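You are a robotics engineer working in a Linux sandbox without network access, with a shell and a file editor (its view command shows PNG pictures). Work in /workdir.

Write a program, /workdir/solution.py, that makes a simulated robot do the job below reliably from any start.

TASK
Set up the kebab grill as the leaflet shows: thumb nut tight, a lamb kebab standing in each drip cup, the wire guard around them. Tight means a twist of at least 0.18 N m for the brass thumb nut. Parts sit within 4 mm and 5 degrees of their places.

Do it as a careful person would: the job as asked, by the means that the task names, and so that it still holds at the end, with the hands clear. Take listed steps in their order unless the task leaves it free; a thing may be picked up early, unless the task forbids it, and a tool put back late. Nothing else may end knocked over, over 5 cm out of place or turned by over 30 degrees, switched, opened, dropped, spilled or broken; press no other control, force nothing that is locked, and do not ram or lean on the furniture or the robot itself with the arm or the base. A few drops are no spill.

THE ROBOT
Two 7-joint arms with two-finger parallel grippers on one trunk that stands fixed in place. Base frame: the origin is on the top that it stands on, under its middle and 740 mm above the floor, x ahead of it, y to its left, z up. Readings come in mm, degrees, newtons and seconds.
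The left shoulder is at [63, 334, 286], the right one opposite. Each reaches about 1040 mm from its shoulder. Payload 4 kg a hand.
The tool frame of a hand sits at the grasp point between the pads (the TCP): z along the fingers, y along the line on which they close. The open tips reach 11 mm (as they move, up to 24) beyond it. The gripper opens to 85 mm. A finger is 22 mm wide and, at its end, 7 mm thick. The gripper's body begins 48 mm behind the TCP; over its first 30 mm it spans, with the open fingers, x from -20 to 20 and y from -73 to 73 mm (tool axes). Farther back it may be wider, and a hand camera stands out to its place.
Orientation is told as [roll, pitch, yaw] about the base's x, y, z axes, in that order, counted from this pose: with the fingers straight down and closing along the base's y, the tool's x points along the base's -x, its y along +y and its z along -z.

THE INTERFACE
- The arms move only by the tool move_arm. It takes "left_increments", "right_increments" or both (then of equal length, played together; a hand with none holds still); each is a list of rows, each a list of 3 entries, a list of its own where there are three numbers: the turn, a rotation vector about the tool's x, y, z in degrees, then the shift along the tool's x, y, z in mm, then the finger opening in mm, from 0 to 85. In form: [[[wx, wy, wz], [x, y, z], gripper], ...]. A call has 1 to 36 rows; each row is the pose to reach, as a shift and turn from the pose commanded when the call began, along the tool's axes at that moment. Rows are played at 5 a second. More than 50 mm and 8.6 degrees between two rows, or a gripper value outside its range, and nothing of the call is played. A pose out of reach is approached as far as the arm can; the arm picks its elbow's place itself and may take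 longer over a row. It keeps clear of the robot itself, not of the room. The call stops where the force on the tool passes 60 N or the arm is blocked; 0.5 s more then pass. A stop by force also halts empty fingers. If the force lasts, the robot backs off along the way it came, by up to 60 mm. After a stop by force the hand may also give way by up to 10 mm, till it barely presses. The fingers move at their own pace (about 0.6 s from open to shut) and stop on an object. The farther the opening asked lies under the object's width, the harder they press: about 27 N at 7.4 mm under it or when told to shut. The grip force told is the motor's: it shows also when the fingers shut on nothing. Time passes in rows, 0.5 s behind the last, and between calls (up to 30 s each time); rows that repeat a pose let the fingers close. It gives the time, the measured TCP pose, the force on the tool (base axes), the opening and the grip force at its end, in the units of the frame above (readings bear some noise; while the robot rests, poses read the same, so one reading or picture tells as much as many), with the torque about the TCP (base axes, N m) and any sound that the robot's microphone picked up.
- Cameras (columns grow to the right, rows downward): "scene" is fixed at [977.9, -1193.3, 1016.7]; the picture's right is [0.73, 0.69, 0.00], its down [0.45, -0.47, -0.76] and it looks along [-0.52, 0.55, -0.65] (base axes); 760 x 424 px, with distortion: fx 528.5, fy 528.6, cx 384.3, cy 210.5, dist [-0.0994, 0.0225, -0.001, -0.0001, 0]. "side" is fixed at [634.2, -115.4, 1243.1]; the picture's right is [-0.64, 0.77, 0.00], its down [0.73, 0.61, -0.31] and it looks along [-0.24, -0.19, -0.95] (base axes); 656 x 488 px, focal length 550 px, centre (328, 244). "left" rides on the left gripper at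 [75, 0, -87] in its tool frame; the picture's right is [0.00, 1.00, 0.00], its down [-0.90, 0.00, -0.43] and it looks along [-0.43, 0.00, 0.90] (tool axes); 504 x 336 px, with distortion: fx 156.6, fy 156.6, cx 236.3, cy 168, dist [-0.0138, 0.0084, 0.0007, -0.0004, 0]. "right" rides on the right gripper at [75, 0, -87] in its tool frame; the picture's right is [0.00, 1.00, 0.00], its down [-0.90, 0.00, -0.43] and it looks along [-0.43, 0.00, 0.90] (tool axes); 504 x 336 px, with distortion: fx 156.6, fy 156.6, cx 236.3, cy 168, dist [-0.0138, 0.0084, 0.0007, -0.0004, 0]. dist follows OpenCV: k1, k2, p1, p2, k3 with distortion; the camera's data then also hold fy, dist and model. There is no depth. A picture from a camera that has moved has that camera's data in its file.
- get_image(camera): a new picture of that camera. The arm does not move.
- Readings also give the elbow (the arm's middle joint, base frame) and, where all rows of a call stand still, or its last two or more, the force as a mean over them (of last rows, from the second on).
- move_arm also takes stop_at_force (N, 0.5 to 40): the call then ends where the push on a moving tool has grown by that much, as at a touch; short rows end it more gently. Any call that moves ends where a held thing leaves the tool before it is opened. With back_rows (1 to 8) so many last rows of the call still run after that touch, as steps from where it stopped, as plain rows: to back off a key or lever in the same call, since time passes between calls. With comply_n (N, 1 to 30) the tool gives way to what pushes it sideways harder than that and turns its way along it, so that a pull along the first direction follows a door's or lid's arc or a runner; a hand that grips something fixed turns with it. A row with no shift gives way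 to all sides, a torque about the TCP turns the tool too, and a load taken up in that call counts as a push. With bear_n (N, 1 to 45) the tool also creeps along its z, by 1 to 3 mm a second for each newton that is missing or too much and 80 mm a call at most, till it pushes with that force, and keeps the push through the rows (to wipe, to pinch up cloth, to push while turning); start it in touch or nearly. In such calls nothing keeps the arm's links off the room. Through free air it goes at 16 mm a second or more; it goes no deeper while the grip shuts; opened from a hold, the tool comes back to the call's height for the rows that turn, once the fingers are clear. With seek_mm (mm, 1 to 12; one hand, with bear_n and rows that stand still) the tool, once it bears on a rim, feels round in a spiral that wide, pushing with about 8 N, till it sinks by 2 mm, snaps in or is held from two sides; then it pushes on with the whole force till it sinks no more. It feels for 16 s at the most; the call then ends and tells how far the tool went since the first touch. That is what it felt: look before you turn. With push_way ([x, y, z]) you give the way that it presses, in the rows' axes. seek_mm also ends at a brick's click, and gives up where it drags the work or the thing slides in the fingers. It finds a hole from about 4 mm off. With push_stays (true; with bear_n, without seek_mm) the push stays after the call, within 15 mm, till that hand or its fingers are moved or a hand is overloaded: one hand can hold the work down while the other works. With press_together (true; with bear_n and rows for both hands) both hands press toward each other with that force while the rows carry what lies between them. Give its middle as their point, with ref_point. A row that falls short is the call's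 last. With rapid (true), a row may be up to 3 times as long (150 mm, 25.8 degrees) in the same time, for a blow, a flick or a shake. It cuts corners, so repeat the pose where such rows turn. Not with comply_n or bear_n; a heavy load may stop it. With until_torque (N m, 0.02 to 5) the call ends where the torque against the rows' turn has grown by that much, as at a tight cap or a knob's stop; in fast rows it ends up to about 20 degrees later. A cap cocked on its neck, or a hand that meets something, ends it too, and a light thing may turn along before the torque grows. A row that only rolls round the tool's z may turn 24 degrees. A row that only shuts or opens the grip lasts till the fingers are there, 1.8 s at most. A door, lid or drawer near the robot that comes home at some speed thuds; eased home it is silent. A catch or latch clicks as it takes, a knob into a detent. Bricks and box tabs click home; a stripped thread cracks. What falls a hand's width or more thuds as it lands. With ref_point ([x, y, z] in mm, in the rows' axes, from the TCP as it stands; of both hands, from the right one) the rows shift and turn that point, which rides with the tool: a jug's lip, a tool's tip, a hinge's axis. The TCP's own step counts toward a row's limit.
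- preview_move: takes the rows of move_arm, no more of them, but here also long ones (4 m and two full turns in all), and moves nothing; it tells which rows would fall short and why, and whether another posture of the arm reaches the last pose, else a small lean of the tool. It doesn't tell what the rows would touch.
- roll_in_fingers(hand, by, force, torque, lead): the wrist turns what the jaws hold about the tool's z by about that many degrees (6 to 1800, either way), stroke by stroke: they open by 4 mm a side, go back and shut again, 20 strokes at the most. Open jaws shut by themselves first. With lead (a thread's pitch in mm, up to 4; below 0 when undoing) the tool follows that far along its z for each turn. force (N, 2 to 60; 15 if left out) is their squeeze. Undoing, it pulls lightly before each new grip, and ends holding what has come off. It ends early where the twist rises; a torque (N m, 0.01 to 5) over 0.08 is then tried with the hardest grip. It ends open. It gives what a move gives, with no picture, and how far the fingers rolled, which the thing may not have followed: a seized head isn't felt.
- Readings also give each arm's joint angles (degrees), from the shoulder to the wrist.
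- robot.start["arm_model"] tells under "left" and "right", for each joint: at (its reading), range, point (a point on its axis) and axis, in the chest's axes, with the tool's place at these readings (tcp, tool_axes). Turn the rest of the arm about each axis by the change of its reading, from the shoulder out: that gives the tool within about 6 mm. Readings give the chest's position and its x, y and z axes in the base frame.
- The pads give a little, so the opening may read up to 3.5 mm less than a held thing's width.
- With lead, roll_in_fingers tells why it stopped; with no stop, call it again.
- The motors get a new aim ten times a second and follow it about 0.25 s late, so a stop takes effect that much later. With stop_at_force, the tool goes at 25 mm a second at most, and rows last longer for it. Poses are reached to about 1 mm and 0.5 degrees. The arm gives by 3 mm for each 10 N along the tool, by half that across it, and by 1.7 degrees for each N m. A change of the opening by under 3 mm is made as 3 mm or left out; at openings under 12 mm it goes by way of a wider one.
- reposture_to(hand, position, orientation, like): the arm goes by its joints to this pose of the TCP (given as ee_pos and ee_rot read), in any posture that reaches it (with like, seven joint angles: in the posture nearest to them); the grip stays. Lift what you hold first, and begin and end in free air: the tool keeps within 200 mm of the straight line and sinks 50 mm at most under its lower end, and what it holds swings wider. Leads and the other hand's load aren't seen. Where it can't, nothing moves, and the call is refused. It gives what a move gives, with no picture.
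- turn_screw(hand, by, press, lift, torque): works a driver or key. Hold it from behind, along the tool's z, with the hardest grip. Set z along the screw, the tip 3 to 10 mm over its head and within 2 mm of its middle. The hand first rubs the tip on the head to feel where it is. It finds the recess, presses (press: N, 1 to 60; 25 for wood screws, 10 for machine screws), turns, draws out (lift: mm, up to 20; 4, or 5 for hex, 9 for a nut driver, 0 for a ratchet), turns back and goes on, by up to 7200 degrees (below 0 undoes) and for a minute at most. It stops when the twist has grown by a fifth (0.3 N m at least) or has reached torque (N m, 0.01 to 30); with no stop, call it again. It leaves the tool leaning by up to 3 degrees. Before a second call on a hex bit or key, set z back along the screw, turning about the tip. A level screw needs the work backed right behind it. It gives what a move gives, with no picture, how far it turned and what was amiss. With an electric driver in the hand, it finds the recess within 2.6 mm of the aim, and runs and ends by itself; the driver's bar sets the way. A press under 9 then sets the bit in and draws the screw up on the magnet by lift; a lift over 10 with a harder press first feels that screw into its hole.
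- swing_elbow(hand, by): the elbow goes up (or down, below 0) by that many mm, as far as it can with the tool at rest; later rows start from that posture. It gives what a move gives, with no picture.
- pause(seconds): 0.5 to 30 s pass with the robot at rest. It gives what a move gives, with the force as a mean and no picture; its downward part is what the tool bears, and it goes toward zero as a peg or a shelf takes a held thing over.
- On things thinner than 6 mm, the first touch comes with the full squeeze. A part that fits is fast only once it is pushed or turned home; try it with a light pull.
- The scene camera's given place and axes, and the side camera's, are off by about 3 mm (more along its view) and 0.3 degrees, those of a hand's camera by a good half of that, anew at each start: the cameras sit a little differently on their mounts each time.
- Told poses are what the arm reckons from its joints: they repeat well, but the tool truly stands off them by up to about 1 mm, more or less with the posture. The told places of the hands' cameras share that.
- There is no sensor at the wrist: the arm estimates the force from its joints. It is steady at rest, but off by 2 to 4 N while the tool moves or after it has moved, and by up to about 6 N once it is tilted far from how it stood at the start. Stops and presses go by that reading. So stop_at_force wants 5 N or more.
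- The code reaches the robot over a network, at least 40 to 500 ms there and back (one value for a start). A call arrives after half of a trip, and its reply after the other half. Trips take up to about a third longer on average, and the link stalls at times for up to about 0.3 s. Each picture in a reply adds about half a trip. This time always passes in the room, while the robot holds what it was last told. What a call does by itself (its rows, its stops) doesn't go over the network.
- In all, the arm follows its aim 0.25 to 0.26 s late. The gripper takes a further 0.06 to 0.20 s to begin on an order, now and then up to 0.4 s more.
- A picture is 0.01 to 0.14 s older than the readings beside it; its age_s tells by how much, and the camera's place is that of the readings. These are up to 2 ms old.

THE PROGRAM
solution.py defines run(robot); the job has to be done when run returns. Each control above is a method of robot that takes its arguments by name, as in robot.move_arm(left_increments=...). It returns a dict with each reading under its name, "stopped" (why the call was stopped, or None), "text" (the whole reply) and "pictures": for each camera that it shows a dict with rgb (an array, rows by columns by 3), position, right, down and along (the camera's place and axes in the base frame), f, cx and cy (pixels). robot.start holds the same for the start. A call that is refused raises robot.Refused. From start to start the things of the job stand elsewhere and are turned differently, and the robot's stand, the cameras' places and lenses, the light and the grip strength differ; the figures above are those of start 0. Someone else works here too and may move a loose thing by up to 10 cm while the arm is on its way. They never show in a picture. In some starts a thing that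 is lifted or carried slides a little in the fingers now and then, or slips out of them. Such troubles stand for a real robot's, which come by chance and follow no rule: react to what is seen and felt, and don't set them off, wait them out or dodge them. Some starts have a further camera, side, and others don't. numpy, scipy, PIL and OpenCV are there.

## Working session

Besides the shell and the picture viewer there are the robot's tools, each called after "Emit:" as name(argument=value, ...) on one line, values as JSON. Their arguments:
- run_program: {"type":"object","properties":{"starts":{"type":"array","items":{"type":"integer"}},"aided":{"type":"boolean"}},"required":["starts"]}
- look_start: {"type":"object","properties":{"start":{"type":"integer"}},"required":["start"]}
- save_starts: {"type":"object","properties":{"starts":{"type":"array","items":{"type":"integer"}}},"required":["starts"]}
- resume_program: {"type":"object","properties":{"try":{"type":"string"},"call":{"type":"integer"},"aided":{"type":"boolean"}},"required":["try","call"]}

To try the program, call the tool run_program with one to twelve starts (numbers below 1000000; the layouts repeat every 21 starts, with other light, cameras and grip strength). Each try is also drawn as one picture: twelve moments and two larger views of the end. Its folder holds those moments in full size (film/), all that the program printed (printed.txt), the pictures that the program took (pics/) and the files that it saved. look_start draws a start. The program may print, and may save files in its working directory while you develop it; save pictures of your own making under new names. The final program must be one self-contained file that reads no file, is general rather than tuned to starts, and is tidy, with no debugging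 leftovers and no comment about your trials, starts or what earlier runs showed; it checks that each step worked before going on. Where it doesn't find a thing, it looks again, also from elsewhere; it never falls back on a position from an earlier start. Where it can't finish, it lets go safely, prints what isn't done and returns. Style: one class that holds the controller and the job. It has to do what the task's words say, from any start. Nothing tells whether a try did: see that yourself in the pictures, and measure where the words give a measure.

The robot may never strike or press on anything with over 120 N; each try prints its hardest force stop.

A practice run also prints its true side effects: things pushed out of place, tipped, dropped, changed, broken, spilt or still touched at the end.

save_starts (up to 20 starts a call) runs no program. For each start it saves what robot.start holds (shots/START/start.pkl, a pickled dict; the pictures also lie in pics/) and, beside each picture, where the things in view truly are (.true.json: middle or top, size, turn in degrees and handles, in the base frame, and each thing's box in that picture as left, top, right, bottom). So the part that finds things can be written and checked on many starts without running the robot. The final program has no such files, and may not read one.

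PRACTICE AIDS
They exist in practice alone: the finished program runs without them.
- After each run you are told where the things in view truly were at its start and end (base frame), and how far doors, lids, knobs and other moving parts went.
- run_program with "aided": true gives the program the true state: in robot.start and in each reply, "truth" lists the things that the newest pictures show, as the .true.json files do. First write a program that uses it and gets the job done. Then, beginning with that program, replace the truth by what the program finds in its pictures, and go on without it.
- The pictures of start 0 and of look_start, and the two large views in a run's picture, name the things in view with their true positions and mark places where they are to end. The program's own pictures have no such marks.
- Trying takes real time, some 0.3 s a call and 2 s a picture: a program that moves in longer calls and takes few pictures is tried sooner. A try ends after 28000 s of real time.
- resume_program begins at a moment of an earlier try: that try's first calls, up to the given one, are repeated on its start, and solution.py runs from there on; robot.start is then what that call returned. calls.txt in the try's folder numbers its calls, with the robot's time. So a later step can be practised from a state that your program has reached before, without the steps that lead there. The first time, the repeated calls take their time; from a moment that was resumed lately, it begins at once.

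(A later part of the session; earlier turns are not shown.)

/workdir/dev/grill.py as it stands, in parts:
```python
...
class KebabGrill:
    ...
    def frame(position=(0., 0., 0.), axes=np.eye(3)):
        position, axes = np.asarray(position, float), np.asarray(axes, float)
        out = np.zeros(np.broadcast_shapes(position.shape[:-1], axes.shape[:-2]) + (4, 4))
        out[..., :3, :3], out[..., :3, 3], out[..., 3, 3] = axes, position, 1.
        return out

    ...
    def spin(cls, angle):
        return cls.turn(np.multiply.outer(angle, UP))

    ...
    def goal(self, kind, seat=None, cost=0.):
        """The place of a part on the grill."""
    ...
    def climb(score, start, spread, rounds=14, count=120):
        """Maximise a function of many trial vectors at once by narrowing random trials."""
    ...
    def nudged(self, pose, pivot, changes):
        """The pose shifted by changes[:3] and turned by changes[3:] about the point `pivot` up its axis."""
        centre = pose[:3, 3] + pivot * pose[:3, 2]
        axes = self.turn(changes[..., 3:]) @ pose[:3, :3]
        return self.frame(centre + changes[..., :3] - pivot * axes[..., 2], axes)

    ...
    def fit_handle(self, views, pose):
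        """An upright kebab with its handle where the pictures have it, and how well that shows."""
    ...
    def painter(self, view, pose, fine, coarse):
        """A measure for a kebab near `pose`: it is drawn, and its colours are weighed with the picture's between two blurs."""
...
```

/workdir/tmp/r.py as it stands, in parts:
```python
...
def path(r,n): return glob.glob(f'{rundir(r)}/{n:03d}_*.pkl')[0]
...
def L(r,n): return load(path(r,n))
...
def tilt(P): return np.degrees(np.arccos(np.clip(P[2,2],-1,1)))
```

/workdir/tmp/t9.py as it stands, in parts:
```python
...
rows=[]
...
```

```bash
cd /workdir && cat dev/src/3_vision.py dev/src/4_find.py; grep -h "seated.*kebab" runs/039_start*/log.txt | awk '{print $(NF-2), $(NF-1), $NF}' | tr '\n' ';' | cut -c1-3000
```

```text
    # ---------------------------------------------------------------- pictures

    def view_of(self, picture, camera):
        """A picture with its lens and its place. That of a hand's camera is reckoned from the tool's pose, so that both agree."""
        axes = np.array([picture['right'], picture['down'], picture['along']], float).T
        left, _, right = np.linalg.svd(axes)
        view = Item(camera=camera, rgb=np.asarray(picture['rgb'], np.float32),
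                    told=self.frame(picture['position'], left @ right),
                    focal=np.array([picture['f'], picture.get('fy', picture['f'])]),
                    centre=np.array([picture['cx'], picture['cy']]) - .5,
                    dist=np.array(picture.get('dist', [0.] * 5), float))
        if camera in HANDS:
            view.tool, view.gap = self.pose(camera), self.now[camera + '_opening']
            view.told[:3, 3] = self.apply(view.tool, CAMERA[None])[0]
        view.pose = view.told @ self.mount.get(camera, np.eye(4))
        return view

    @staticmethod
    def lens(view, local):
        """Pixels of points given in the camera's frame; those out of its field land far outside."""
        depth = np.maximum(local[..., 2], 1e-3)
        x, y = np.clip(local[..., 0] / depth, -2.5, 2.5), np.clip(local[..., 1] / depth, -2.5, 2.5)
        k1, k2, p1, p2, k3 = view.dist
        square = x * x + y * y
        scale = 1 + square * (k1 + square * (k2 + square * k3))
        bent = np.stack([x * scale + 2 * p1 * x * y + p2 * (square + 2 * x * x),
                         y * scale + 2 * p2 * x * y + p1 * (square + 2 * y * y)], -1)
        field = 1.3 * np.sum((np.array(view.rgb.shape[1::-1]) / 2 / view.focal) ** 2)
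        return np.where((square < field)[..., None], bent * view.focal + view.centre, -99.)

    @classmethod
    def project(cls, view, points):
        return cls.lens(view, (points - view.pose[:3, 3]) @ view.pose[:3, :3])

    @staticmethod
    def on_level(view, pixels, height):
        """Where the rays of the pixels meet a level plane."""
        matrix = np.diag([*view.focal, 1.])
        matrix[:2, 2] = view.centre
        plain = cv2.undistortPoints(np.asarray(pixels, float).reshape(-1, 1, 2), matrix, view.dist)[:, 0]
        rays = np.c_[plain, np.ones(len(plain))] @ view.pose[:3, :3].T
        return view.pose[:3, 3] + rays * (height - view.pose[2, 3]) / np.minimum(rays[:, 2:], -1e-3)

    @staticmethod
    def sample(image, pixels):
        """The image between its pixels; 0 outside."""
        spots = pixels.reshape(-1, 2).astype(np.float32)
        grid = np.zeros((-(-len(spots) // 512), 512, 2), np.float32)
        grid.reshape(-1, 2)[:len(spots)] = spots
        values = cv2.remap(image, grid, None, cv2.INTER_LINEAR)
        return values.reshape((-1,) + image.shape[2:])[:len(spots)].reshape(pixels.shape[:-1] + image.shape[2:])

    @staticmethod
    def blur(image, sigma):
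        return cv2.GaussianBlur(image, (0, 0), sigma)

    @staticmethod
    def climb(score, start, spread, rounds=14, count=120):
        """Maximise a function of many trial vectors at once by narrowing random trials."""
        chance = np.random.default_rng(0)
        middle, spread = np.array(start, float), np.diag(np.square(np.array(spread, float)))
        best, top = middle, -np.inf
        for _ in range(rounds):
            trials = chance.multivariate_normal(middle, spread, count, method='eigh')
            trials[0], trials[1] = middle, best
            values = score(trials)
            elite = trials[np.argsort(values)[-count // 8:]]
            best, top = elite[-1], values.max()
            spread = .3 * spread + .7 * (elite - middle).T @ (elite - middle) / len(elite)
            middle = elite.mean(axis=0)
        return best, top

    def snap(self, camera):
        self.now = {**self.now, **self.robot.get_image(camera=camera)}
        return self.view_of(self.now['pictures'][camera], camera)

    def in_sight(self, view):
        """1 for the pixels that the fingers don't cover, else 0."""
        if not hasattr(view, 'sight'):
            view.sight = np.ones(view.rgb.shape[:2], np.float32)
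            if view.camera in HANDS:
                for box in self.finger_boxes(np.clip(view.gap, 0, 85)):
                    pixels = self.project(view, self.apply(view.tool, self.box_points(box, 4.)))
                    pixels = pixels[pixels[:, 0] > -99].round().astype(np.int32)
                    cv2.fillConvexPoly(view.sight, cv2.convexHull(pixels), 0.)
            view.sight = cv2.erode(view.sight, np.ones((3, 3)), borderValue=0)
        return view.sight

    def viewpoints(self, target, distance, hands, heading, slant, side):
        """Hands and poses from which their cameras look down on `target`, the best first."""
        headings, tilts, rays = (grid.ravel() for grid in np.meshgrid(
            np.arange(0., 360., 15.), [-25., -10., 5., 20., 35.], [0., 12., 22.]))
        axes = self.facing(headings, tilts)
        ray = (axes @ np.c_[-np.sin(np.radians(rays)), 0 * rays, np.cos(np.radians(rays))][..., None])[..., 0]
        poses = self.frame(target - distance * ray - axes @ CAMERA, axes)
        cost = .3 * abs(np.degrees(np.arccos(np.clip(-ray[:, 2], -1, 1))) - slant) + .1 * abs(rays - 12) + .03 * abs(tilts)
        if heading is not None:
            cost += .15 * abs(self.wrap(headings - heading, 180.))
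        if side is not None:
            cost += .15 * abs(self.wrap(self.bearing(-ray) - side))
        spots = []
        for hand in hands:
            score = self.rate(hand, self.shifted(poses, -15 * UP), [0.], self.body_points(hand), self.posts(hand))
            roll = abs(self.posture(hand, poses).roll - self.posture(hand, self.aim[hand]).roll)
            merit = score - cost - .015 * roll + 3 * (hand == self.busy)
            spots += [Item(merit=merit[index], hand=hand, pose=poses[index]) for index in np.flatnonzero(score > 0)]
        return sorted(spots, key=lambda spot: -spot.merit)

    def look(self, target, distance, hands=HANDS, heading=None, slant=0., side=None):
        """A list with a picture of `target` from a hand's camera; empty if no hand gets there.
        The camera keeps near the line of `heading`, and looks down at `slant` from `side`."""
        for spot in self.viewpoints(target, distance, hands, heading, slant, side)[:20:4]:
            if self.travel(spot.hand, spot.pose):
                return [self.snap(spot.hand)]
        return []
    # ---------------------------------------------------------------- finding the grill

    @classmethod
    def hue(cls, view, name):
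        """How much each pixel looks like the named stuff."""
        if not hasattr(view, name):
            red, green, blue = np.moveaxis(cls.blur(view.rgb, .6), -1, 0)
            if name == 'orange':
                value = np.clip((red - blue) / (red + 12) - .45, 0, .3) / .3 * (green > .25 * red) * (green < .68 * red)
            elif name == 'brass':
                value = np.minimum((red + green) / 2 - blue, 2 * (green - blue)) / (green + 40)
            elif name == 'seat':
                shine = green - .3 * red - .4 * blue
                value = np.tanh((shine - cls.blur(shine, 2.5)) / (.3 * cls.blur(green, 4.) + 5))
            elif name == 'meat':
                value = np.clip((red - green) / (red + 12) - .35, 0, .2) / .2 * (green < 1.15 * blue + 4)
            elif name == 'pale':
                value = np.tanh(2 * np.log((red + green + 20) / (np.median(red + green) + 20)) - 8 * np.maximum(blue / (red + 5) - .85, 0))
            elif name == 'black':
                value = np.clip((1.15 * np.median(red) - red) / (.5 * np.median(red)), 0, 1)
            elif name == 'green':
                value = np.clip((green - red) / (green + 12) * 4 + .3, 0, 1) * (green > blue)
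            elif name == 'steel':
                value = np.log(blue + 12)
            elif name == 'warmth':
                value = (red - blue) / (red + blue + 20)
            else:
                value = np.log(red + green + blue + 30)
            setattr(view, name, value.astype(np.float32))
        return getattr(view, name)

    def spot_grill(self, views, middle=(450., 0.), reach=(450., 1100.)):
        """The likeliest place of the base, an orange rim round a dark plate, and how well it shows."""
        grid = self.grid(np.subtract(middle[:2], reach), np.add(middle[:2], reach), 10.).reshape(-1, 1, 3)
        around = self.flat(np.arange(0., 360., 15.))
        total = np.zeros(len(grid))
        for view in views:
            orange = self.blur(self.hue(view, 'orange'), 1.)
            rim, plate, outside = (self.sample(orange, self.project(view, grid + radius * around + z * UP)).mean(axis=1)
                                   for radius, z in ((102., 36.), (42., PLATE_Z), (150., 20.)))
            total += np.maximum(rim - plate - outside, 0)
        return grid[total.argmax(), 0], total.max()

    def seat_score(self, view, seats):
        """How well a brass ring shows at each of the given seats."""
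        rings = seats[..., None, :] + SEAT_RADIUS * self.flat(np.arange(0., 360., 12.)) + SEAT_Z * UP
        return self.sample(self.hue(view, 'seat') * self.in_sight(view), self.project(view, rings)).mean(axis=-1)

    def fit_seats(self, views, spread, start=None):
        """The middle of the ring of seats, the bearing of one of them and how well they show."""
        free, start = [seat for seat in range(SEATS) if seat not in self.cups], self.grill if start is None else start
        base = np.linalg.inv(self.frame(self.grill, self.spin(self.front)))

        def score(trials):
            grills, fronts = start + trials * [1, 1, 0], self.front + trials[:, 2]
            total = -.01 * ((trials / spread) ** 2).sum(axis=1)
            for view in views:
                if free:
                    total += self.seat_score(view, self.seats(grills, fronts)[:, free]).sum(axis=1) / len(views)
                for cup in self.cups.values():
                    total += self.match(view, 'cup', self.frame(grills, self.spin(fronts)) @ base @ cup.pose, .7) / len(views)
            return total

        best, top = self.climb(score, np.zeros(3), spread, 12, 80 if spread[0] < 5 else 400)
        return start + best * [1, 1, 0], self.front + self.wrap(best[2], 360 / SEATS), top

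    def track(self, views):
        """Follow the base and what is on it, for it is light and easily moved. Returns how far it went."""
        views = [view for view in self.witnesses(views, self.grill + PLATE_Z * UP, 3) if self.sights(view, self.grill) > .2] or views[:1]
        grill, front, shows = self.fit_seats(views, [2., 2., 1.])
        if shows < 1.8:
            near = self.fit_seats(views, [12., 12., 8.])
            far = self.fit_seats(views, [12., 12., 15.], self.spot_grill(views, self.grill, 140.)[0])
            wide = far if far[2] > max(near[2] + .5, shows + .8, 1.6) else near
            caps = [part.pose for part in self.parts if part.kind == 'cap' and part.placed]
            if wide[2] > shows + .3 and all(self.shows(views, 'cap', self.shifted(cap, wide[0] - self.grill))
                                            > self.shows(views, 'cap', cap) + .15 for cap in caps):
                grill, front, shows = wide
        if shows < 1.:
            return 0.
        change = self.frame(grill, self.spin(front)) @ np.linalg.inv(self.frame(self.grill, self.spin(self.front)))
        for part in self.parts:
            part.pose = change @ part.pose if part.placed else part.pose
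        went = np.linalg.norm(grill - self.grill) + abs(front - self.front)
        self.grill, self.front = grill, front
        return went

    def seen_seats(self, view, seats):
        """Each seat where the picture has it, and how well it shows."""
        fits = [self.climb(lambda trials: self.seat_score(view, np.c_[trials, 0 * trials[:, 0]]), seat[:2], [1., 1.], 7, 48)
                for seat in seats]
        return np.array([[*best, 0.] for best, _ in fits]), np.array([top for _, top in fits])

    def calibrate(self, hand, views):
        """Find how the hand's camera sits on its mount from pictures of the seats, the wrist turned between them."""
        marks = []
        for view in views:
            seats, shows = self.seen_seats(view, self.seats(*self.fit_seats([view], [2., 2., 1.5])[:2]))
            good = shows > .7 * np.median(shows)
            marks.append((view, good, self.project(view, seats[good] + SEAT_Z * UP)))

        def misfit(guess):
            mount = self.frame(guess[:3], self.turn(guess[3:6]))
            seats = self.seats(self.grill + [*guess[6:8], 0.], self.front + guess[8]) + SEAT_Z * UP
            errors = [self.lens(view, self.apply(np.linalg.inv(view.told @ mount), seats[good])) - pixels
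                      for view, good, pixels in marks]
            return np.concatenate([np.vstack(errors).ravel() / .3, guess[:3] / 1.5, guess[3:6] / .15])

        result = optimize.least_squares(misfit, np.zeros(9), loss='soft_l1')
        best = result.x
        self.mount[hand] = self.frame(best[:3], self.turn(best[3:6]))
        self.grill, self.front = self.grill + [*best[6:8], 0.], self.front + best[8]
0. 0.] [70.];0. 0.] [36.];0. 0.] [71.];0. 0.] [34.];0. 0.] [72.];0. 0.] [46.];0. 0.] [22.];0. 0.] [49.];0. 0.] [62.];0. 0.] [61.];0. 0.] [66.];0. 0.] [41.];0. 0.] [32.];0. 0.] [35.];0. 0.] [32.];0. 0.] [57.];0. 0.] [35.];0. 0.] [58.];0. 0.] [68.];0. 0.] [59.];0. 0.] [23.];0. 0.] [72.];0. 0.] [60.];0. 0.] [63.];0. 0.] [70.];0. 0.] [66.];0. 0.] [50.];0. 0.] [72.];0. 0.] [60.];0. 0.] [63.];0. 0.] [42.];0. 0.] [65.];0. 0.] [29.];0. 0.] [69.];0. 0.] [57.];0. 0.] [66.];0. 0.] [63.];0. 0.] [68.];!! NOT SEATED;0. 0.] [66.];0. 0.] [37.];0. 0.] [60.];0. 0.] [33.];0. 0.] [66.];0. 0.] [42.];0. 0.] [28.];0. 0.] [52.];0. 0.] [55.];0. 0.] [31.];0. 0.] [72.];0. 0.] [67.];0. 0.] [67.];0. 0.] [39.];0. 0.] [76.];0. 0.] [60.];0. 0.] [60.];0. 0.] [52.];0. 0.] [60.];0. 0.] [68.];0. 0.] [32.];0. 0.] [53.];0. 0.] [33.];0. 0.] [20.];0. 0.] [75.];0. 0.] [43.];0. 0.] [67.];0. 0.] [47.];0. 0.] [73.];0. 0.] [30.];0. 0.] [23.];0. 0.] [55.];0. 0.] [70.];0. 0.] [29.];0. 0.] [73.];0. 0.] [50.];0. 0.] [64.];!! NOT SEATED;0. 0.] [38.];0. 0.] [55.];0. 0.] [14.];0. 0.] [63.];0. 0.] [65.];0. 0.] [68.];0. 0.] [22.];0. 0.] [63.];0. 0.] [34.];0. 0.] [74.];0. 0.] [38.];0. 0.] [26.];0. 0.] [62.];0. 0.] [38.];0. 0.] [68.];!! NOT SEATED;
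```

```bash
cd /workdir && cat dev/src/1_motion.py
```

```text
    # ---------------------------------------------------------------- frames

    @staticmethod
    def frame(position=(0., 0., 0.), axes=np.eye(3)):
        position, axes = np.asarray(position, float), np.asarray(axes, float)
        out = np.zeros(np.broadcast_shapes(position.shape[:-1], axes.shape[:-2]) + (4, 4))
        out[..., :3, :3], out[..., :3, 3], out[..., 3, 3] = axes, position, 1.
        return out

    @staticmethod
    def shifted(pose, by):
        by = np.asarray(by, float)
        out = pose + np.zeros(by.shape[:-1] + (4, 4))
        out[..., :3, 3] += by
        return out

    @staticmethod
    def turn(vector):
        vector = np.asarray(vector, float)
        matrices = Rotation.from_rotvec(vector.reshape(-1, 3), degrees=True).as_matrix()
        return matrices.reshape(vector.shape[:-1] + (3, 3))

    @classmethod
    def spin(cls, angle):
        return cls.turn(np.multiply.outer(angle, UP))

    @staticmethod
    def swing(start, end):
        """The shortest turn from one direction to another, as a rotation vector."""
        normal = np.cross(start, end)
        size = np.linalg.norm(normal, axis=-1, keepdims=True)
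        angle = np.degrees(np.arctan2(size, np.sum(start * end, -1, keepdims=True)))
        return np.where(size > 1e-9, normal / np.maximum(size, 1e-9), [1., 0., 0.]) * angle

    @staticmethod
    def flat(angle):
        angle = np.radians(angle)
        return np.stack([np.cos(angle), np.sin(angle), np.zeros_like(angle)], -1)

    @staticmethod
    def bearing(vector):
        return np.degrees(np.arctan2(vector[..., 1], vector[..., 0]))

    @staticmethod
    def wrap(angle, period=360.):
        return (angle + period / 2) % period - period / 2

    @staticmethod
    def apply(pose, points):
        return points @ np.swapaxes(pose[..., :3, :3], -1, -2) + pose[..., None, :3, 3]

    @classmethod
    def facing(cls, heading, tilt=0.):
        """Tool axes with the camera toward `heading`; the wrist leans that way by `tilt`."""
        lean = cls.turn(np.multiply.outer(tilt, [0., -1., 0.]))
        return cls.spin(heading) @ np.diag([1., -1., -1.]) @ lean

    @classmethod
    def line(cls, start, end, step=45., turn=8.):
        """Poses on the straight way to `end`, without `start`."""
        shift = end[:3, 3] - start[:3, 3]
        vector = Rotation.from_matrix(start[:3, :3].T @ end[:3, :3]).as_rotvec(degrees=True)
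        count = int(np.ceil(max(np.linalg.norm(shift) / step, np.linalg.norm(vector) / turn, 1.)))
        share = np.arange(1, count + 1)[:, None] / count
        return cls.frame(start[:3, 3] + share * shift, start[:3, :3] @ cls.turn(share * vector))

    # ---------------------------------------------------------------- the arms

    def pose(self, hand):
        axes = Rotation.from_euler('xyz', self.now[hand + '_ee_rot'], degrees=True).as_matrix()
        return self.frame(self.now[hand + '_ee_pos'], axes @ np.diag([-1., 1., -1.]))

    def posture(self, hand, poses):
        """The elbow-up posture of tool poses, with `slack`, its least distance to a joint limit."""
        x, z = poses[..., :3, 0], poses[..., :3, 2]
        wrist = poses[..., :3, 3] - WRIST * z - self.shoulder[hand]
        span, radius = np.linalg.norm(wrist, axis=-1), np.hypot(wrist[..., 0], wrist[..., 1])
        azimuth = self.bearing(wrist)
        out = self.flat(azimuth)
        cosine = (span ** 2 + UPPER_ARM ** 2 - FOREARM ** 2) / (2 * span * UPPER_ARM)
        rise = np.arctan2(wrist[..., 2], radius) + np.arccos(np.clip(cosine, -1, 1))
        elbow = UPPER_ARM * (np.cos(rise)[..., None] * out + np.sin(rise)[..., None] * UP)
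        fore = (wrist - elbow) / np.linalg.norm(wrist - elbow, axis=-1, keepdims=True)
        normal, side = np.cross(fore, z), np.cross(UP, out)
        across = np.cross(z, normal)

        def angle(start, end, about):
            return np.degrees(np.arctan2(np.sum(np.cross(start, end) * about, -1), np.sum(start * end, -1)))

        bend = np.degrees(np.arccos(np.clip(np.sum(fore * z, -1), -1, 1)))
        twist, roll = angle(side, normal, fore), angle(across, x, z)
        slack = np.min([(span - 250) / 3, (724 - span) / 2, (radius - 110) / 3, bend - 14, 113 - bend,
                        115 - abs(twist), (150 - abs(roll)) / 2, (135 - abs(azimuth)) / 2], axis=0)
        mirror = np.sign(self.shoulder[hand][1])
        fold = np.degrees(rise - np.arctan2(fore[..., 2], np.sum(fore * out, -1)))
        joints = [-mirror * azimuth, 90 - np.degrees(rise), 0., fold, mirror * twist, bend, mirror * roll]
        return Item(slack=slack, roll=roll, joints=joints,
                    elbow=elbow + self.shoulder[hand], wrist=wrist + self.shoulder[hand])

    @staticmethod
    def tip_reach(opening):
        """How far the finger tips stand beyond the TCP."""
        return np.sqrt(FINGER_LINK ** 2 - (opening / 2 - 6.) ** 2) - 33.2

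    @classmethod
    def finger_boxes(cls, opening):
        """The fingers and their knuckles as boxes (x, y and z ranges) in the tool frame."""
        tip, half, wide = cls.tip_reach(opening), opening / 2, 61 + 12 * np.sqrt(opening / 85)
        finger = np.array([[(-11, 11), (half, half + 6.5), (tip - 7, tip)],
                           [(-11, 11), (half, half + 13.5), (tip - 42, tip - 7)],
                           [(-14, 14), (half + 3, half + 31), (tip - 62, tip - 46)]])
        return [*finger, *(finger * [[1], [-1], [1]]), np.array([(-20, 20), (-wide, wide), (-90, -48)])]

    @staticmethod
    def box_points(box, step):
        grid = np.stack(np.meshgrid(*[np.linspace(a, b, int(np.ceil(abs(b - a) / step)) + 1) for a, b in box],
                                    indexing='ij'), -1)
        inner = np.zeros(grid.shape[:3], bool)
        inner[1:-1, 1:-1, 1:-1] = True
        return grid[~inner]

    @classmethod
    def hand_points(cls, *openings):
        """Points on the outside of the gripper, its camera and the wrist, in the tool frame."""
        boxes = [box for opening in openings for box in cls.finger_boxes(opening)[:-1]]
        boxes += [cls.finger_boxes(max(openings))[-1], *HAND_BOXES]
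        drums = [radius * cls.flat(np.arange(0, 360, 22.5)) + z * UP for radius, z in HAND_DRUMS]
        return np.vstack([cls.box_points(box, 15.) for box in boxes] + drums)

    @classmethod
    def part_points(cls, kind):
        """Points on the outside of a part, in its own frame."""
        rings = []
        for radius, low, high in SHAPES[kind]:
            around = radius * cls.flat(np.linspace(0, 360, int(max(4, radius / 3)) + 2, endpoint=False))
            rings += [around + z * UP for z in np.linspace(low, high, int((high - low) / 40) + 2)]
        return np.vstack(rings)

    def body_points(self, hand):
        """The hand as it is now, with what it holds."""
        points, load = self.hand_points(self.gap[hand]), self.load[hand]
        if load is None:
            return points
        return np.vstack([points, self.apply(load.hold, self.part_points(load.kind))])

    @staticmethod
    def distance(points, posts):
        """For each group of points, the least distance to upright cylinders (x, y, radius, from, to)."""
        low, high = points.min(axis=(0, 1)), points.max(axis=(0, 1))
        least = np.full(len(points), 60., np.float32)
        x, y, z = np.moveaxis(points.astype(np.float32), -1, 0).copy()
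        for px, py, radius, bottom, top in np.asarray(posts, np.float32):
            reach = radius + 60
            if low[0] - reach < px < high[0] + reach and low[1] - reach < py < high[1] + reach and low[2] < top + 60:
                side = np.sqrt((x - px) ** 2 + (y - py) ** 2) - radius
                least = np.minimum(least, np.maximum(side, np.maximum(z - top, bottom - z)).min(axis=1))
        return least

    def fence(self, points):
        """How far points keep inside the work area; the room behind and beside it is unknown."""
        back, right, left = self.area
        x, y, z = np.moveaxis(points, -1, 0)
        over = np.minimum(60 + .45 * z, 180)
        low = np.minimum(x - back, np.minimum(y - right, left - y)) + over
        high = np.minimum(x - min(back - 180, -150), np.minimum(y - min(right - 180, -450), max(left + 180, 450) - y))
        return np.maximum(low, np.minimum(high, z - 320)).min(axis=-1)

    def clearance(self, hand, poses, points, posts):
        """How far the given tool points and the forearm stay from the posts and the fence, for each pose."""
        arm, (back, right, left) = self.posture(hand, poses), self.area
        fore = arm.wrist[:, None] + np.linspace(0, 1, 5)[:, None] * (arm.elbow - arm.wrist)[:, None]
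        thick = np.array(posts) + [0, 0, 48, -48, 48]
        own = np.hypot(*(thick[:, :2] - self.shoulder[hand][:2]).T) < 1
        points, (x, y, _) = self.apply(poses, points), arm.elbow.T
        return np.min([self.distance(points, posts), self.distance(fore, thick[~own]), self.fence(points), self.fence(fore) - 45,
                       x - max(back - 240, -130), y - min(right - 80, -385), max(left + 80, 385) - y], axis=0)

    def rest_pose(self, hand):
        """Where a hand waits: high, and well to its own side of the grill."""
        side = np.sign(self.shoulder[hand][1])
        aside = (self.grill[1] - self.shoulder[hand][1]) * side + 500 if self.grill is not None else 0.
        azimuth = side * np.clip(np.degrees(np.arcsin(np.clip(aside / 400, -1, 1))), -20, 70)
        return self.frame(self.shoulder[hand] * [1, 1, 0] + 400 * self.flat(azimuth) + 410 * UP, self.facing(azimuth))

    def fixed_posts(self):
        return [(*self.shoulder[hand][:2], 62., -1., 350.) for hand in HANDS] + STAND

    def robot_posts(self, hand, moving=False):
        """The robot's stand and the other arm as posts; the other arm at rest, unless `hand` is moving now."""
        other = HANDS[hand == 'left']
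        pose = self.aim[other] if moving else self.rest_pose(other)
        arm = self.posture(other, pose)
        joints = [self.shoulder[other], arm.elbow, arm.wrist, pose[:3, 3] - 60 * pose[:3, 2]]
        posts = self.fixed_posts()
        for start, end, radius in zip(joints, joints[1:], (70., 70., 100.)):
            posts += [(x, y, radius, z - 70, z + 70) for x, y, z in np.linspace(start, end, 5)]
        return posts

    def polar(self, hand, pose):
        """A tool pose as azimuth, radius and height about the arm's column, two leans and a spin."""
        offset = pose[:3, 3] - self.shoulder[hand]
        azimuth = self.bearing(offset)
        axes = self.spin(-azimuth) @ pose[:3, :3]
        lean = self.swing(-UP, axes[:, 2])
        roll = self.posture(hand, pose).roll
        spin = self.wrap(self.bearing(self.turn(-lean) @ axes[:, 0]) + roll) - roll
        return np.array([azimuth, np.hypot(*offset[:2]), pose[2, 3], lean[0], lean[1], spin])

    def sweep(self, hand, knots):
        """Tool poses, one a row, through knots given as by `polar`."""
        pieces = []
        for start, end in zip(knots, knots[1:]):
            change = end - start
            length = np.linalg.norm([np.radians(change[0]) * max(start[1], end[1]), change[1], change[2]])
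            angle = abs(change[0] + change[5]) + np.hypot(*change[3:5]) + abs(change[0]) * np.sin(
                np.radians(max(np.hypot(*start[3:5]), np.hypot(*end[3:5]))))
            count = int(np.ceil(max(length / 44, angle / 8.2) - 1e-3))
            pieces.append(start + np.arange(1, count + 1)[:, None] / max(count, 1) * change)
        way = np.vstack(pieces + [knots[-1]])
        position = self.shoulder[hand] * [1, 1, 0] + way[:, 1:2] * self.flat(way[:, 0]) + way[:, 2:3] * UP
        lean = self.turn(np.c_[way[:, 3:5], np.zeros(len(way))])
        return self.frame(position, self.spin(way[:, 0]) @ lean @ self.facing(way[:, 5]))

    def ways(self, first, last):
        """A family of ways between two knots, up, over and down; the shortest first."""
        def raised(knot, height, radius=None):
            knot = knot.copy()
            knot[2] = max(knot[2], height)
            if radius:
                knot[1], knot[3:5] = radius, 0.
            return knot

        ways = []
        for height, rise, sink in itertools.product((0., 100., 160., 240., 290., 350., 420., 480.), (1., .5, 0.), (1., .5, 0.)):
            up, down = raised(first, first[2] + rise * (height - first[2])), raised(last, last[2] + sink * (height - last[2]))
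            middles = [[], [raised((first + last) / 2, height)]]
            for radius in (380., 500.):
                middles += [[raised((first + last) / 2, height, radius)], [raised(first, height, radius), raised(last, height, radius)]]
            ways += [np.array([first, up, *middle, down, last]) for middle in middles]
        return sorted({tuple(np.round(way, 1).ravel()): way for way in ways}.values(),
                      key=lambda way: np.linalg.norm(np.diff(way, axis=0) * EFFORT, axis=1).sum())

    def wander(self, first, last, passable):
        """A way between two knots that grows from both ends by random steps till they meet, or None."""
        chance, trees = np.random.default_rng(0), ([[first]], [[last]])
        for side in itertools.islice(itertools.cycle((0, 1)), 300):
            way = trees[side][chance.integers(len(trees[side]))]
            free = np.array([way[-1][0], 430., 330., 0., 0., way[-1][5] / 2])
            knot = way[-1] + chance.uniform(0., .7) * (free - way[-1] + 170 / EFFORT * chance.normal(size=6))
            if passable(np.array([way[-1], knot])):
                trees[side].append(way + [knot])
                other = min(trees[1 - side], key=lambda other: np.linalg.norm((other[-1] - knot) * EFFORT))
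                if passable(np.array([knot, other[-1]])):
                    return np.array(way + [knot] + other[::-1])[::1 - 2 * side]
        return None

    def route(self, hand, start, goal, points, posts, middle=None):
        """A short way for the given tool points that keeps within reach and clear of the posts, or None.
        The `middle` of a load is kept back from the table's front edge if that can be done."""
        first, last, ends = self.polar(hand, start), self.polar(hand, goal), np.array([start, goal])
        slack = min(0., self.posture(hand, ends).slack.min() - 3)
        room = np.minimum(self.clearance(hand, ends, points, posts) - 2, 22.)

        def height(poses):
            body = self.apply(poses, points)
            return (body[..., 2] - self.floor(body, 12.)).min()

        def passable(poses):
            away = np.linalg.norm(poses[:, None, :3, 3] - ends[:, :3, 3], axis=-1)
            needed = np.minimum((room + np.maximum(away - 150, 0) / 5).min(axis=1), 22.)
            return (self.posture(hand, poses).slack.min() >= slack and height(poses) >= lowest
                    and np.all(self.clearance(hand, poses, points, posts) >= needed))

        def kept_back(poses, margin):
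            ahead = (np.r_[ends, poses] @ middle)[:, :1]
            return self.shifted(poses, np.minimum(max(*ahead[:2, 0], self.grill[0] + 40) + margin - ahead[2:], 0) * [1, 0, 0])

        lowest, ways = min(height(ends), 30.) - 1, self.ways(first, last)
        sweeps = itertools.chain((kept_back(self.sweep(hand, knots), margin) for margin in (0., 80.) * (middle is not None) for knots in ways),
                                 (self.sweep(hand, knots) for knots in ways))
        poses = next(filter(passable, sweeps), None)
        if poses is None:
            knots = self.wander(first, last, lambda knots: passable(self.sweep(hand, knots)))
            if knots is None:
                return None
            poses = self.sweep(hand, knots)
        return np.vstack([self.line(before, after, 49., 8.5) for before, after in zip([start, *poses], poses)])

    def play(self, hand, poses, **options):
        """Send tool poses as rows. Returns whether the arm was stopped or fell short."""
        for first in range(0, len(poses), 20):
            rows = poses[first:first + 20]
            steps = np.linalg.inv(self.aim[hand]) @ rows
            turns = Rotation.from_matrix(steps[:, :3, :3]).as_rotvec(degrees=True)
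            increments = [[turn.tolist(), step[:3, 3].tolist(), float(self.opening[hand])]
                          for turn, step in zip(turns, steps)]
            self.now = self.robot.move_arm(**{hand + '_increments': increments}, **options)
            reached = self.pose(hand)
            error = np.linalg.inv(rows[-1]) @ reached
            short = np.linalg.norm(error[:3, 3]) > 8 or Rotation.from_matrix(error[:3, :3]).magnitude() > .07
            if self.now['stopped'] or short:
                self.aim[hand] = reached
                return True
            self.aim[hand] = rows[-1]
        return False

    def move(self, hand, goal, step=45., **options):
        return self.play(hand, self.line(self.aim[hand], goal, step), **options)

    def fingers(self, hand, opening):
        """Open or shut the fingers and return the gap between them."""
        self.opening[hand] = opening
        self.play(hand, np.array([self.aim[hand]] * 3))
        self.gap[hand] = float(np.clip(self.now[hand + '_opening'], 0, 85))
        return self.now[hand + '_opening']

    def settle(self, hand, goal, within=.35, tries=3):
        """Trim the tool's measured pose, or that of its load's foot, toward `goal`."""
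        hold = self.load[hand].hold if self.load[hand] else np.eye(4)
        for _ in range(tries):
            error = ((goal - self.pose(hand)) @ hold)[:3, 3]
            if np.hypot(*error[:2]) < within:
                return
            self.move(hand, self.shifted(self.aim[hand], error))

    def raise_elbow(self, hand):
        """The elbow wanders as the arm moves; bring it back on top."""
        top = self.posture(hand, self.aim[hand]).elbow
        if np.linalg.norm(top - self.now[hand + '_elbow']) > 80:
            self.now = self.robot.swing_elbow(hand=hand, by=float(top[2] - self.now[hand + '_elbow'][2] + 20))

    def unwind(self, hand):
        """Rise, and get into the elbow-up posture that the planning counts on."""
        height = 470. if self.load[hand] else 390.
        self.move(hand, self.shifted(self.aim[hand], max(height - self.aim[hand][2, 3], 0.) * UP))
        if np.abs(np.subtract(self.now[hand + '_joint angles'], self.posture(hand, self.aim[hand]).joints)).max() > 75:
            azimuth, radius = self.polar(hand, self.aim[hand])[:2]
            position = self.shoulder[hand] * [1, 1, 0] + np.clip(radius, 350, 450) * self.flat(azimuth) + (height + 20) * UP
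            goal = self.frame(position, self.facing(azimuth))
            self.now = self.robot.reposture_to(
                hand=hand, position=position.tolist(), orientation=[0., 0., float(self.wrap(azimuth + 180))],
                like=[float(angle) for angle in self.posture(hand, goal).joints])
            self.aim[hand] = self.pose(hand)

    def rest(self, hand):
        goal = self.rest_pose(hand)
        return np.linalg.norm(self.aim[hand][:3, 3] - goal[:3, 3]) < 30 or self.follow(hand, goal)

    def travel(self, hand, goal):
        """Bring the other hand to rest and this one to `goal`. False if there is no clear way."""
        other = HANDS[hand == 'left']
        if not self.rest(other):
            self.rest(hand)
            self.rest(other)
        self.busy = hand
        return self.follow(hand, goal)

    def follow(self, hand, goal):
        load = self.load[hand]
        middle = load and load.hold @ [0., 0., SHAPES[load.kind][-1][2] / 2, 1.]
        for _ in range(2):
            poses = self.route(hand, self.aim[hand], goal, self.body_points(hand), self.posts(hand, moving=True), middle)
            if poses is None:
                return False
            for piece in np.array_split(poses, -(-len(poses) // 16)):
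                if self.play(hand, piece):
                    break
                self.raise_elbow(hand)
            else:
                return True
            if self.now['stopped']:
                raise RuntimeError(f"the {hand} hand was stopped on its way ({self.now['stopped']})")
            self.unwind(hand)
        return False

    def rise(self, hand, least):
        """Go straight up by `least`, and on till the hand and its load are clear of what stands about."""
        poses = self.shifted(self.aim[hand], np.arange(least, 260., 10.)[:, None] * UP)
        room = self.clearance(hand, poses, self.body_points(hand), self.posts(hand, moving=True))
        return self.move(hand, poses[np.argmax(room > min(room.max() - 1, 8.))], 18.)
```

```bash
cd /workdir/tmp && nproc && cat > t11.py <<'E'
from r import *
import re,os
from multiprocessing import Pool
def groups():
    out=[]
    for d in sorted(glob.glob('/workdir/runs/039_start*')):
        fs=sorted(glob.glob(d+'/*_seated_kebab.pkl'))+sorted(glob.glob(d+'/*_seated.pkl'))
        ns=sorted(int(os.path.basename(f)[:3]) for f in fs if 'seated_kebab' in f)
        i=0
        while i<len(ns)-1:
            if ns[i+1]==ns[i]+1: out.append((d,ns[i],ns[i+1])); i+=2
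            else: i+=1
    return out
def stance(A,views,place):
    def moved(t): return A.nudged(place,0.,np.c_[np.zeros((len(t),3)),t[:,:2],0*t[:,0]])@A.frame(axes=A.spin(t[:,2]))
    res=[]
    best=np.zeros(3)
    for blurs,spread in (((1.2,5.),[2.5,2.5,30.]),((.3,1.8),[1.,1.,15.])):
        ms=[A.painter(v,place,*blurs) for v in views]
        best,top=A.climb(lambda t: sum(m(moved(t)) for m in ms)/len(ms)-.05*(t[:,:2]**2).sum(axis=1),best,spread,6,64)
        res.append(top)
    P=moved(best[None])
    return P[0],res,[m(P)[0] for m in ms]
def job(g):
    d,a,b=g; A,v1=L(d,a); B,v2=L(d,b); rows=[]
    truth={}
    for v in (v1,v2):
        for t in v.truth or []:
            if 'kebab' in t['name']: truth[tuple(np.round(t['centre']))]=t
    for seat in B.cups:
        place=B.goal('kebab',seat).pose
        near=[t for c,t in truth.items() if np.linalg.norm(np.array(c[:2])-place[:2,3])<15]
        known=any(p.kind=='kebab' and p.seat==seat for p in B.parts)
        cur=any(p.kind=='kebab' and p.seat==seat and not p.placed for p in B.parts)
        if known and not cur: continue
        h,s0=B.fit_handle([v1,v2],place)
        t0=time.process_time(); P,res,each=stance(B,[v1,v2],place); dt=time.process_time()-t0
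        err=np.linalg.norm(P[:2,3]+90*P[:2,2]-near[0]['centre'][:2]) if near else -1
        rows.append((d[-8:],a,seat,cur,round(s0,2),round(np.linalg.norm(h[:3,3]-place[:3,3]),1),np.array(res),np.array(each),round(tilt(P),1),round(err,1),near and near[0]['tilt'],round(dt,2)))
    return rows
if __name__=='__main__':
    with Pool(8) as p: R=[r for rows in p.map(job,groups()) for r in rows]
    pickle.dump(R,open('t11.pkl','wb'))
    for r in sorted([r for r in R if r[3]],key=lambda r:r[6][1])[:25]: print(*r)
    print('neg')
    for r in sorted([r for r in R if not r[3]],key=lambda r:-r[6][1])[:15]: print(*r)
    print(sum(r[3] for r in R),len(R))
    print('old pos',np.sort([r[4] for r in R if r[3]])[:12]*100,'neg',np.sort([r[4] for r in R if not r[3]])[::-1][:12]*100)
E
OMP_NUM_THREADS=1 python t11.py
```

```text
2
_start35 149 0 True 0.68 1.5 [11.1  7. ] [6.3 7.8] 0.5 0.8 1 0.38
9_start9 109 2 True 0.54 9.1 [10.  7.] [6.9 8. ] 2.9 0.9 3 0.35
_start26 110 6 True 0.73 8.5 [11.7  7.8] [7.9 8.5] 3.0 0.5 3 0.35
_start39 132 1 True 0.55 10.4 [11.2  8. ] [8.8 8.3] 3.4 1.2 3 0.37
_start39 130 1 True 0.45 7.0 [11.7  8. ] [8.2 9.1] 3.5 1.0 3 0.37
9_start9 107 2 True 0.49 8.5 [12.5  8.1] [7.2 9.9] 3.1 0.8 3 0.36
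_start26 75 5 True 0.8 6.7 [12.   8.3] [7.6 9.3] 2.0 0.3 2 0.35
_start37 115 1 True 0.74 9.9 [12.5  8.3] [9.7 8.1] 3.4 1.2 3 0.52
_start35 121 5 True 0.76 9.3 [12.8  8.3] [ 6.6 11.1] 3.2 -1 [] 0.37
_start35 135 6 True 0.8 9.0 [11.5  8.6] [ 7.7 10.4] 3.0 0.4 4 0.46
_start40 110 1 True 0.8 5.7 [11.   8.8] [9.7 8.3] 1.9 1.0 2 0.51
_start31 96 2 True 0.69 5.8 [13.7  9. ] [10.1  8.2] 2.0 1.0 2 0.35
_start39 116 2 True 0.89 1.4 [13.1  9. ] [ 7.3 10.6] 0.5 0.6 0 0.51
_start35 128 2 True 0.76 4.5 [12.9  9. ] [ 8.2 10.2] 1.7 0.7 2 0.44
_start21 117 0 True 0.78 4.2 [13.5  9. ] [ 7.8 10.5] 1.4 1.4 2 0.36
_start26 117 0 True 0.66 3.8 [12.7  9.2] [ 8.3 10.2] 1.3 1.1 1 0.34
_start21 110 1 True 0.89 6.6 [12.2  9.3] [9.6 9.7] 2.6 1.0 2 0.37
_start37 108 2 True 0.96 5.6 [12.8  9.3] [ 8.1 10.8] 1.8 1.1 2 0.41
_start40 82 3 True 0.71 8.5 [12.6  9.4] [9.7 9.9] 2.9 0.9 3 0.42
_start39 102 3 True 0.7 8.1 [13.   9.5] [ 9.4 10.2] 2.7 0.8 3 0.46
_start21 82 3 True 0.75 6.6 [13.1  9.7] [10.6  9.4] 2.3 -1 [] 0.39
_start21 96 2 True 0.72 8.3 [13.4  9.8] [ 9.1 11.2] 2.9 0.6 3 0.34
_start35 142 1 True 0.68 6.2 [13.8 10. ] [ 7.8 12.7] 2.1 0.5 2 0.38
_start37 80 4 True 1.14 5.6 [13.3 10. ] [ 8.3 12.1] 1.9 0.9 2 0.53
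_start38 164 0 True 0.72 10.9 [14.6 10.1] [ 9.5 12.2] 3.8 0.7 4 0.46
neg
_start35 121 0 False 0.18 2.4 [2.5 2.2] [1.7 2.8] 1.0 -1 [] 0.45
_start21 110 0 False 0.06 5.0 [0.7 1.6] [0.2 3.8] 2.8 -1 [] 0.37
_start34 96 6 False 0.18 4.2 [2.  1.6] [2.2 1.3] 1.8 -1 [] 0.42
_start32 82 4 False 0.04 4.5 [1.7 1.6] [-0.2  3.4] 0.9 -1 [] 0.39
_start26 75 1 False 0.26 6.5 [1.7 1.5] [1.4 2.2] 2.4 -1 [] 0.38
_start26 89 4 False 0.19 2.2 [1.8 1.5] [0.5 2.6] 0.7 -1 [] 0.32
_start40 110 0 False 0.04 5.2 [0.7 1.4] [0.1 3.5] 2.8 -1 [] 0.44
_start31 110 0 False 0.15 5.3 [0.9 1.4] [2.3 0.8] 1.7 -1 [] 0.34
_start38 157 0 False 0.17 2.6 [0.9 1.4] [1.6 1.2] 0.7 -1 [] 0.3
_start35 128 6 False 0.22 2.6 [2.2 1.4] [1.6 1.2] 0.8 -1 [] 0.38
_start37 94 2 False 0.14 5.8 [1.2 1.4] [1.6 1.6] 2.1 -1 [] 0.35
_start32 75 2 False 0.1 9.0 [1.6 1.3] [1.1 2.5] 3.0 -1 [] 0.38
_start35 128 1 False 0.22 7.1 [1.7 1.3] [1.1 2. ] 2.2 -1 [] 0.44
9_start9 100 0 False 0.16 0.9 [1.7 1.3] [1.8 0.9] 1.1 -1 [] 0.49
_start34 89 0 False 0.09 2.5 [1.9 1.3] [2.  1.4] 2.8 -1 [] 0.38
81 333
old pos [45. 49. 52. 52. 54. 55. 61. 66. 68. 68. 69. 69.] neg [39. 31. 30. 29. 26. 26. 26. 26. 26. 25. 25. 25.]
```

```bash
cd /workdir && for s in 26 31 32 35 36 38 40 21 37; do echo "=== $s"; grep -nE '!!|-- |RELAY|ODD|END|wander' runs/039_start$s/log.txt | grep -v 'no way' | cut -c1-210; grep -c 'no way' runs/039_start$s/log.txt; done; grep -h 'seated.*guard' runs/039_*/log.txt; grep -h "tight" runs/039_*/log.txt | cut -c1-60
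```

```text
=== 26
41:[320|28] wander 5
48:[362|29] lower height 3.2 op 28.0 F [1.2, 0.1, -1.9] stop stopped in row 9 (right hand !! HIGH
49:[370|29] lower height 3.3 op 28.0 F [0.2, 0.9, 1.3] stop stopped in row 8 (right hand) !! HIGH
207:[1403|86] -- search [246.3  -0.3   0. ] 128 fallen [] missing []
217:[1459|88] END ring:0 tube:0 cap:0 nut:0 cup:0 kebab:0 guard:0
0
=== 31
185:[1144|78] wander 6
205:[1234|86] -- search [ 346.5 -298.8    0. ] 128 fallen [] missing []
206:[1234|88] wander 9
216:[1299|91] END ring:0 tube:0 cap:0 nut:0 cup:0 kebab:0 guard:0
0
=== 32
110:[843|35] lower height 4.0 op 14.1 F [1.0, -1.9, 0.9] stop stopped in row 9 (left hand) !! HIGH
202:[1209|76] -- search [246.4 196.9   0. ] 124 fallen [] missing []
212:[1264|79] END ring:0 tube:0 cap:0 nut:0 cup:0 kebab:0 guard:0
0
=== 35
2:[19|3] track 2 [ 380.1 -244.6    0. ] 3.7 went 89.1 !! MOVED
19:[138|24] !! follow raised RuntimeError('the right hand was stopped on its way (stopped in row 8 (right hand): the held thing left the tool; the commanded pose is now the measured one)')
20:[141|24] -- unload 29 ring[ 375.8 -268.9  244.4]/0
29:[173|35] -- search [ 375.7 -268.9  252.9] 36 fallen ['ring[ 366.2 -312.1   65.4]/179'] missing []
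30:[173|41] == choose ring[ 366.2 -312.1   65.4]/179 RELAY ring[445.6 165.3  22.5]/60 right score -7.4 lean 54>68 ODD w50
34:[215|42] -- set_down 38 ring[445.8 164.8  22.1]/60
42:[265|54] -- search [440.2 169.5  26.4] 46 fallen ['ring[456.9 148.3  17.6]/179'] missing []
43:[265|62] == choose ring[456.9 148.3  17.6]/179 RELAY ring[445.9 165.   23.8]/66 right score 11.7 lean 45>69 ODD w50
47:[319|63] -- set_down 48 ring[446.9 164.4  23.6]/66
56:[372|76] -- search [440.9 169.4  27. ] 56 fallen ['ring[454.6 154.    1.2]/2'] missing []
66:[434|79] == choose tube[ 422.1 -861.4   23.8]/89 RELAY tube[ 390. -730.    0.]/0 right score 13.6 lean 22>68 ODD w46
70:[468|79] -- set_down 62 tube[ 393.7 -728.8    1.1]/0
185:[1164|113] wander 7
210:[1280|127] wander 6
223:[1344|136] wander 5
236:[1390|142] wander 4
256:[1468|151] -- search [ 381.1 -244.5    0. ] 160 fallen [] missing []
266:[1518|154] END ring:0 tube:0 cap:0 nut:0 cup:0 kebab:0 guard:0
0
=== 36
185:[1026|79] wander 6
199:[1093|85] -- search [ 345.5 -299.1    0. ] 122 fallen [] missing []
200:[1093|86] wander 8
206:[1119|92] wander 11
211:[1162|93] END ring:0 tube:0 cap:0 nut:0 cup:0 kebab:0 guard:0
0
=== 38
2:[20|3] track 2 [ 313.5 -323.7    0. ] -0.9 went 74.4 !! MOVED
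44:[284|39] !! take raised RuntimeError('the cap slipped out')
45:[288|39] -- unload 43 cap[ 158.9 -569.6   50.2]/21
52:[309|49] wander None
55:[323|51] -- search [ 156.4 -569.7   56.7] 50 fallen ['cup[  62.1 -976.1   18.8]/69', 'cap[ 158.5 -569.5    4.7]/20'] missing []
76:[642|59] == choose cup[  62.1 -976.1   18.8]/69 RELAY cup[ 193.4 -850.2    8.6]/35 right score 8.6 lean 4>32 ODD w46
77:[655|59] !! examine raised RuntimeError('the cup is not where it was seen')
88:[727|82] -- search [  62.2 -996.    25. ] 71 fallen [] missing ['cup']
111:[828|88] !! follow raised RuntimeError('the right hand was stopped on its way (stopped in row 6 (right hand): the held thing left the tool; the commanded pose is now the measured one)')
112:[831|88] -- unload 81 cup[ 361.9 -461.6   76.6]/0
122:[906|110] -- search [ 361.9 -461.6   93.6] 96 fallen ['cup[ 345.8 -527.6   10.2]/2', 'cup[ 423.9 -558.2    8.1]/36'] missing []
147:[1038|118] lower height 4.7 op 13.9 F [-0.3, -0.7, 3.2] stop stopped in row 10 (right ha !! HIGH
218:[1348|148] wander 4
243:[1447|159] wander 7
257:[1515|166] -- search [ 313.2 -324.     0. ] 169 fallen [] missing []
267:[1576|169] END ring:0 tube:0 cap:0 nut:0 cup:0 kebab:0 guard:0
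1
=== 40
139:[914|58] wander 11
188:[1137|81] wander 5
202:[1221|88] -- search [ 246.7 -250.2    0. ] 122 fallen [] missing []
212:[1286|91] END ring:0 tube:0 cap:0 nut:0 cup:0 kebab:0 guard:0
0
=== 21
110:[885|42] lower height 5.2 op 12.5 F [3.2, 1.8, 1.6] stop stopped in row 8 (right hand) !! HIGH
139:[1033|55] wander 7
201:[1384|86] -- search [ 245.6 -250.3    0. ] 122 fallen [] missing []
211:[1444|89] END ring:0 tube:0 cap:0 nut:0 cup:0 kebab:0 guard:0
0
=== 37
27:[207|24] == choose cap[156.9 350.3   5.5]/15 RELAY cap[190.  930.    4.4]/0 left score 1.6 lean 30>45 ODD w50
31:[248|26] -- set_down 32 cap[190.6 930.9   3.4]/0
47:[335|28] lower height 3.5 op 29.3 F [-1.5, -0.2, 1.0] stop stopped in row 9 (left hand !! HIGH
67:[654|31] lower height 7.7 op 14.0 F [-0.2, 0.2, 0.9] stop stopped in row 7 (left hand) !! HIGH
96:[783|36] lower height 6.4 op 13.6 F [1.7, 0.5, 1.2] stop stopped in row 9 (left hand): !! HIGH
204:[1298|82] -- search [245.9 602.5   0. ] 120 fallen [] missing []
205:[1298|83] == choose guard[ 248.9 1098.8    0.2]/0 RELAY guard[240. 980.   0.]/0 left score 11.3 lean 18>18 
210:[1331|84] -- set_down 123 guard[232.8 970.8  -0.7]/4
220:[1386|88] END ring:0 tube:0 cap:0 nut:0 cup:0 kebab:0 guard:0
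0
[1438|89] seated 127 guard[ 245.5 -252.1   40. ]/0 [ 0.9 -1.2  0. ] [49.] 
[1455|88] seated 133 guard[246.   1.  40.]/0 [1.2 0.6 0. ] [46.] 
[1294|91] seated 133 guard[ 347.5 -297.9   40. ]/0 [2.1 0.8 0. ] [50.] 
[1259|79] seated 129 guard[247.2 199.5  40. ]/0 [ 1.1 -0.3  0. ] [51.] 
[1512|154] seated 165 guard[ 380.3 -243.8   40. ]/0 [0.4 1.2 0. ] [46.] 
[1158|93] seated 127 guard[ 343.4 -299.2   40. ]/0 [-0.6  0.   0. ] [51.] 
[1382|88] seated 128 guard[244.3 601.9  40. ]/0 [-1.3  0.8  0. ] [50.] 
[1572|169] seated 174 guard[ 311.8 -323.2   40. ]/0 [-0.4  1.4  0. ] [51.] 
[1279|91] seated 127 guard[ 246.8 -249.1   40. ]/0 [2.3 2.5 0. ] [51.] 
[535|24] tight True [244.4, -249.8, 249.9] [-51.0, -21.7, -5
[608|29] tight True [244.9, 0.1, 250.2] [55.4, 13.3, -6.7, 1
[501|24] tight True [345.3, -299.8, 247.9] [5.3, 1.3, -1.7, 
[522|21] tight True [245.5, 200.3, 251.1] [-44.0, 34.3, -113
[493|25] tight True [344.3, -299.9, 250.0] [1.6, 1.3, -4.4, 
[796|83] tight True [380.5, -244.6, 248.8] [6.1, 7.2, -10.2,
[472|25] tight True [345.3, -299.7, 248.2] [3.5, 1.7, -2.3, 
[565|28] tight True [244.7, 600.8, 249.1] [-28.4, 6.7, 30.9,
[641|54] tight True [312.9, -323.4, 247.7] [-2.5, -3.8, -4.9
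[576|25] tight True [245.0, -238.7, 249.5] [12.7, -10.3, -11
[483|23] tight True [244.9, -249.6, 249.9] [-7.0, -11.3, -24
[595|36] tight True [244.3, -308.4, 248.0] [-75.9, -28.9, -4
```

```bash
cd /workdir/tmp && cat b2.py exp.py ed.py; cat ../dev/build.py
```

```text
def body(A):
    """the whole job, with parts let go on the way as practice"""
    import os
    rng=np.random.default_rng(int(A.now['left_ee_pos'][0]*10)%1000+SEED)
    left=dict(DROPS); K=type(A); play=K.play; state={'n':None}
    lift=K.lift
    def lift2(s,hand,part,grip):
        state['n']=None
        if left.get(part.kind,0)>0 and not part.fallen and rng.random()<left[part.kind]/s.wanted(part.kind)*1.5:
            left[part.kind]-=1; state['n']=int(rng.integers(2,11))
        return lift(s,hand,part,grip)
    def play2(s,hand,poses,**o):
        if state['n'] is None or not s.load[hand]: return play(s,hand,poses,**o)
        n=state['n']
        if len(poses)<n: state['n']-=len(poses); return play(s,hand,poses,**o)
        state['n']=None; play(s,hand,poses[:n],**o)
        part=s.load[hand]; print('DROP',part.kind,(s.pose(hand)@part.hold)[:3,3].round(),'t',round(s.now['time']))
        s.fingers(hand,part.grip.width+5); s.fingers(hand,part.grip.shut); s.now['stopped']='let go'
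        return True
    K.lift=lift2; K.play=play2
    A.run()
SEED=0
DROPS={'cup':2,'kebab':3}
"""python tmp/exp.py body.py : a solution.py that runs body(A) from the start"""
import sys,subprocess
subprocess.run(['python','/workdir/dev/build.py'])
s=open('/workdir/solution.py').read()+'\n'+open(sys.argv[1]).read()+'''
def run(robot):
    body(KebabGrill(robot))
'''
open('/workdir/solution.py','w').write(s)
def sub(f,a,b):
    f='/workdir/dev/src/'+f if '/' not in f else f
    s=open(f).read(); assert s.count(a)==1,(f,a,s.count(a)); open(f,'w').write(s.replace(a,b))
def put(f,name,text):
    """replace method `name` (with decorators) by text"""
    import re
    f='/workdir/dev/src/'+f; s=open(f).read()
    m=re.search(r'(    @\w+\n)?    def '+name+r'\(.*?(?=\n\n    (?:def |@|# -)|\n\n\ndef |\n*\Z)',s,re.S); assert m,name
    rest=s[m.end():]
    s=s[:m.start()]+text.strip('\n')+rest if text.strip() else s[:m.start()]+rest.lstrip('\n')
    open(f,'w').write(s if s.endswith('\n') else s+'\n')
import glob,sys
s=''.join(open(f).read() for f in sorted(glob.glob('/workdir/dev/src/*.py')))
open('/workdir/dev/grill.py','w').write(s)
open('/workdir/solution.py','w').write(s+('' if 'final' in sys.argv else open('/workdir/dev/trace.py').read()))
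```

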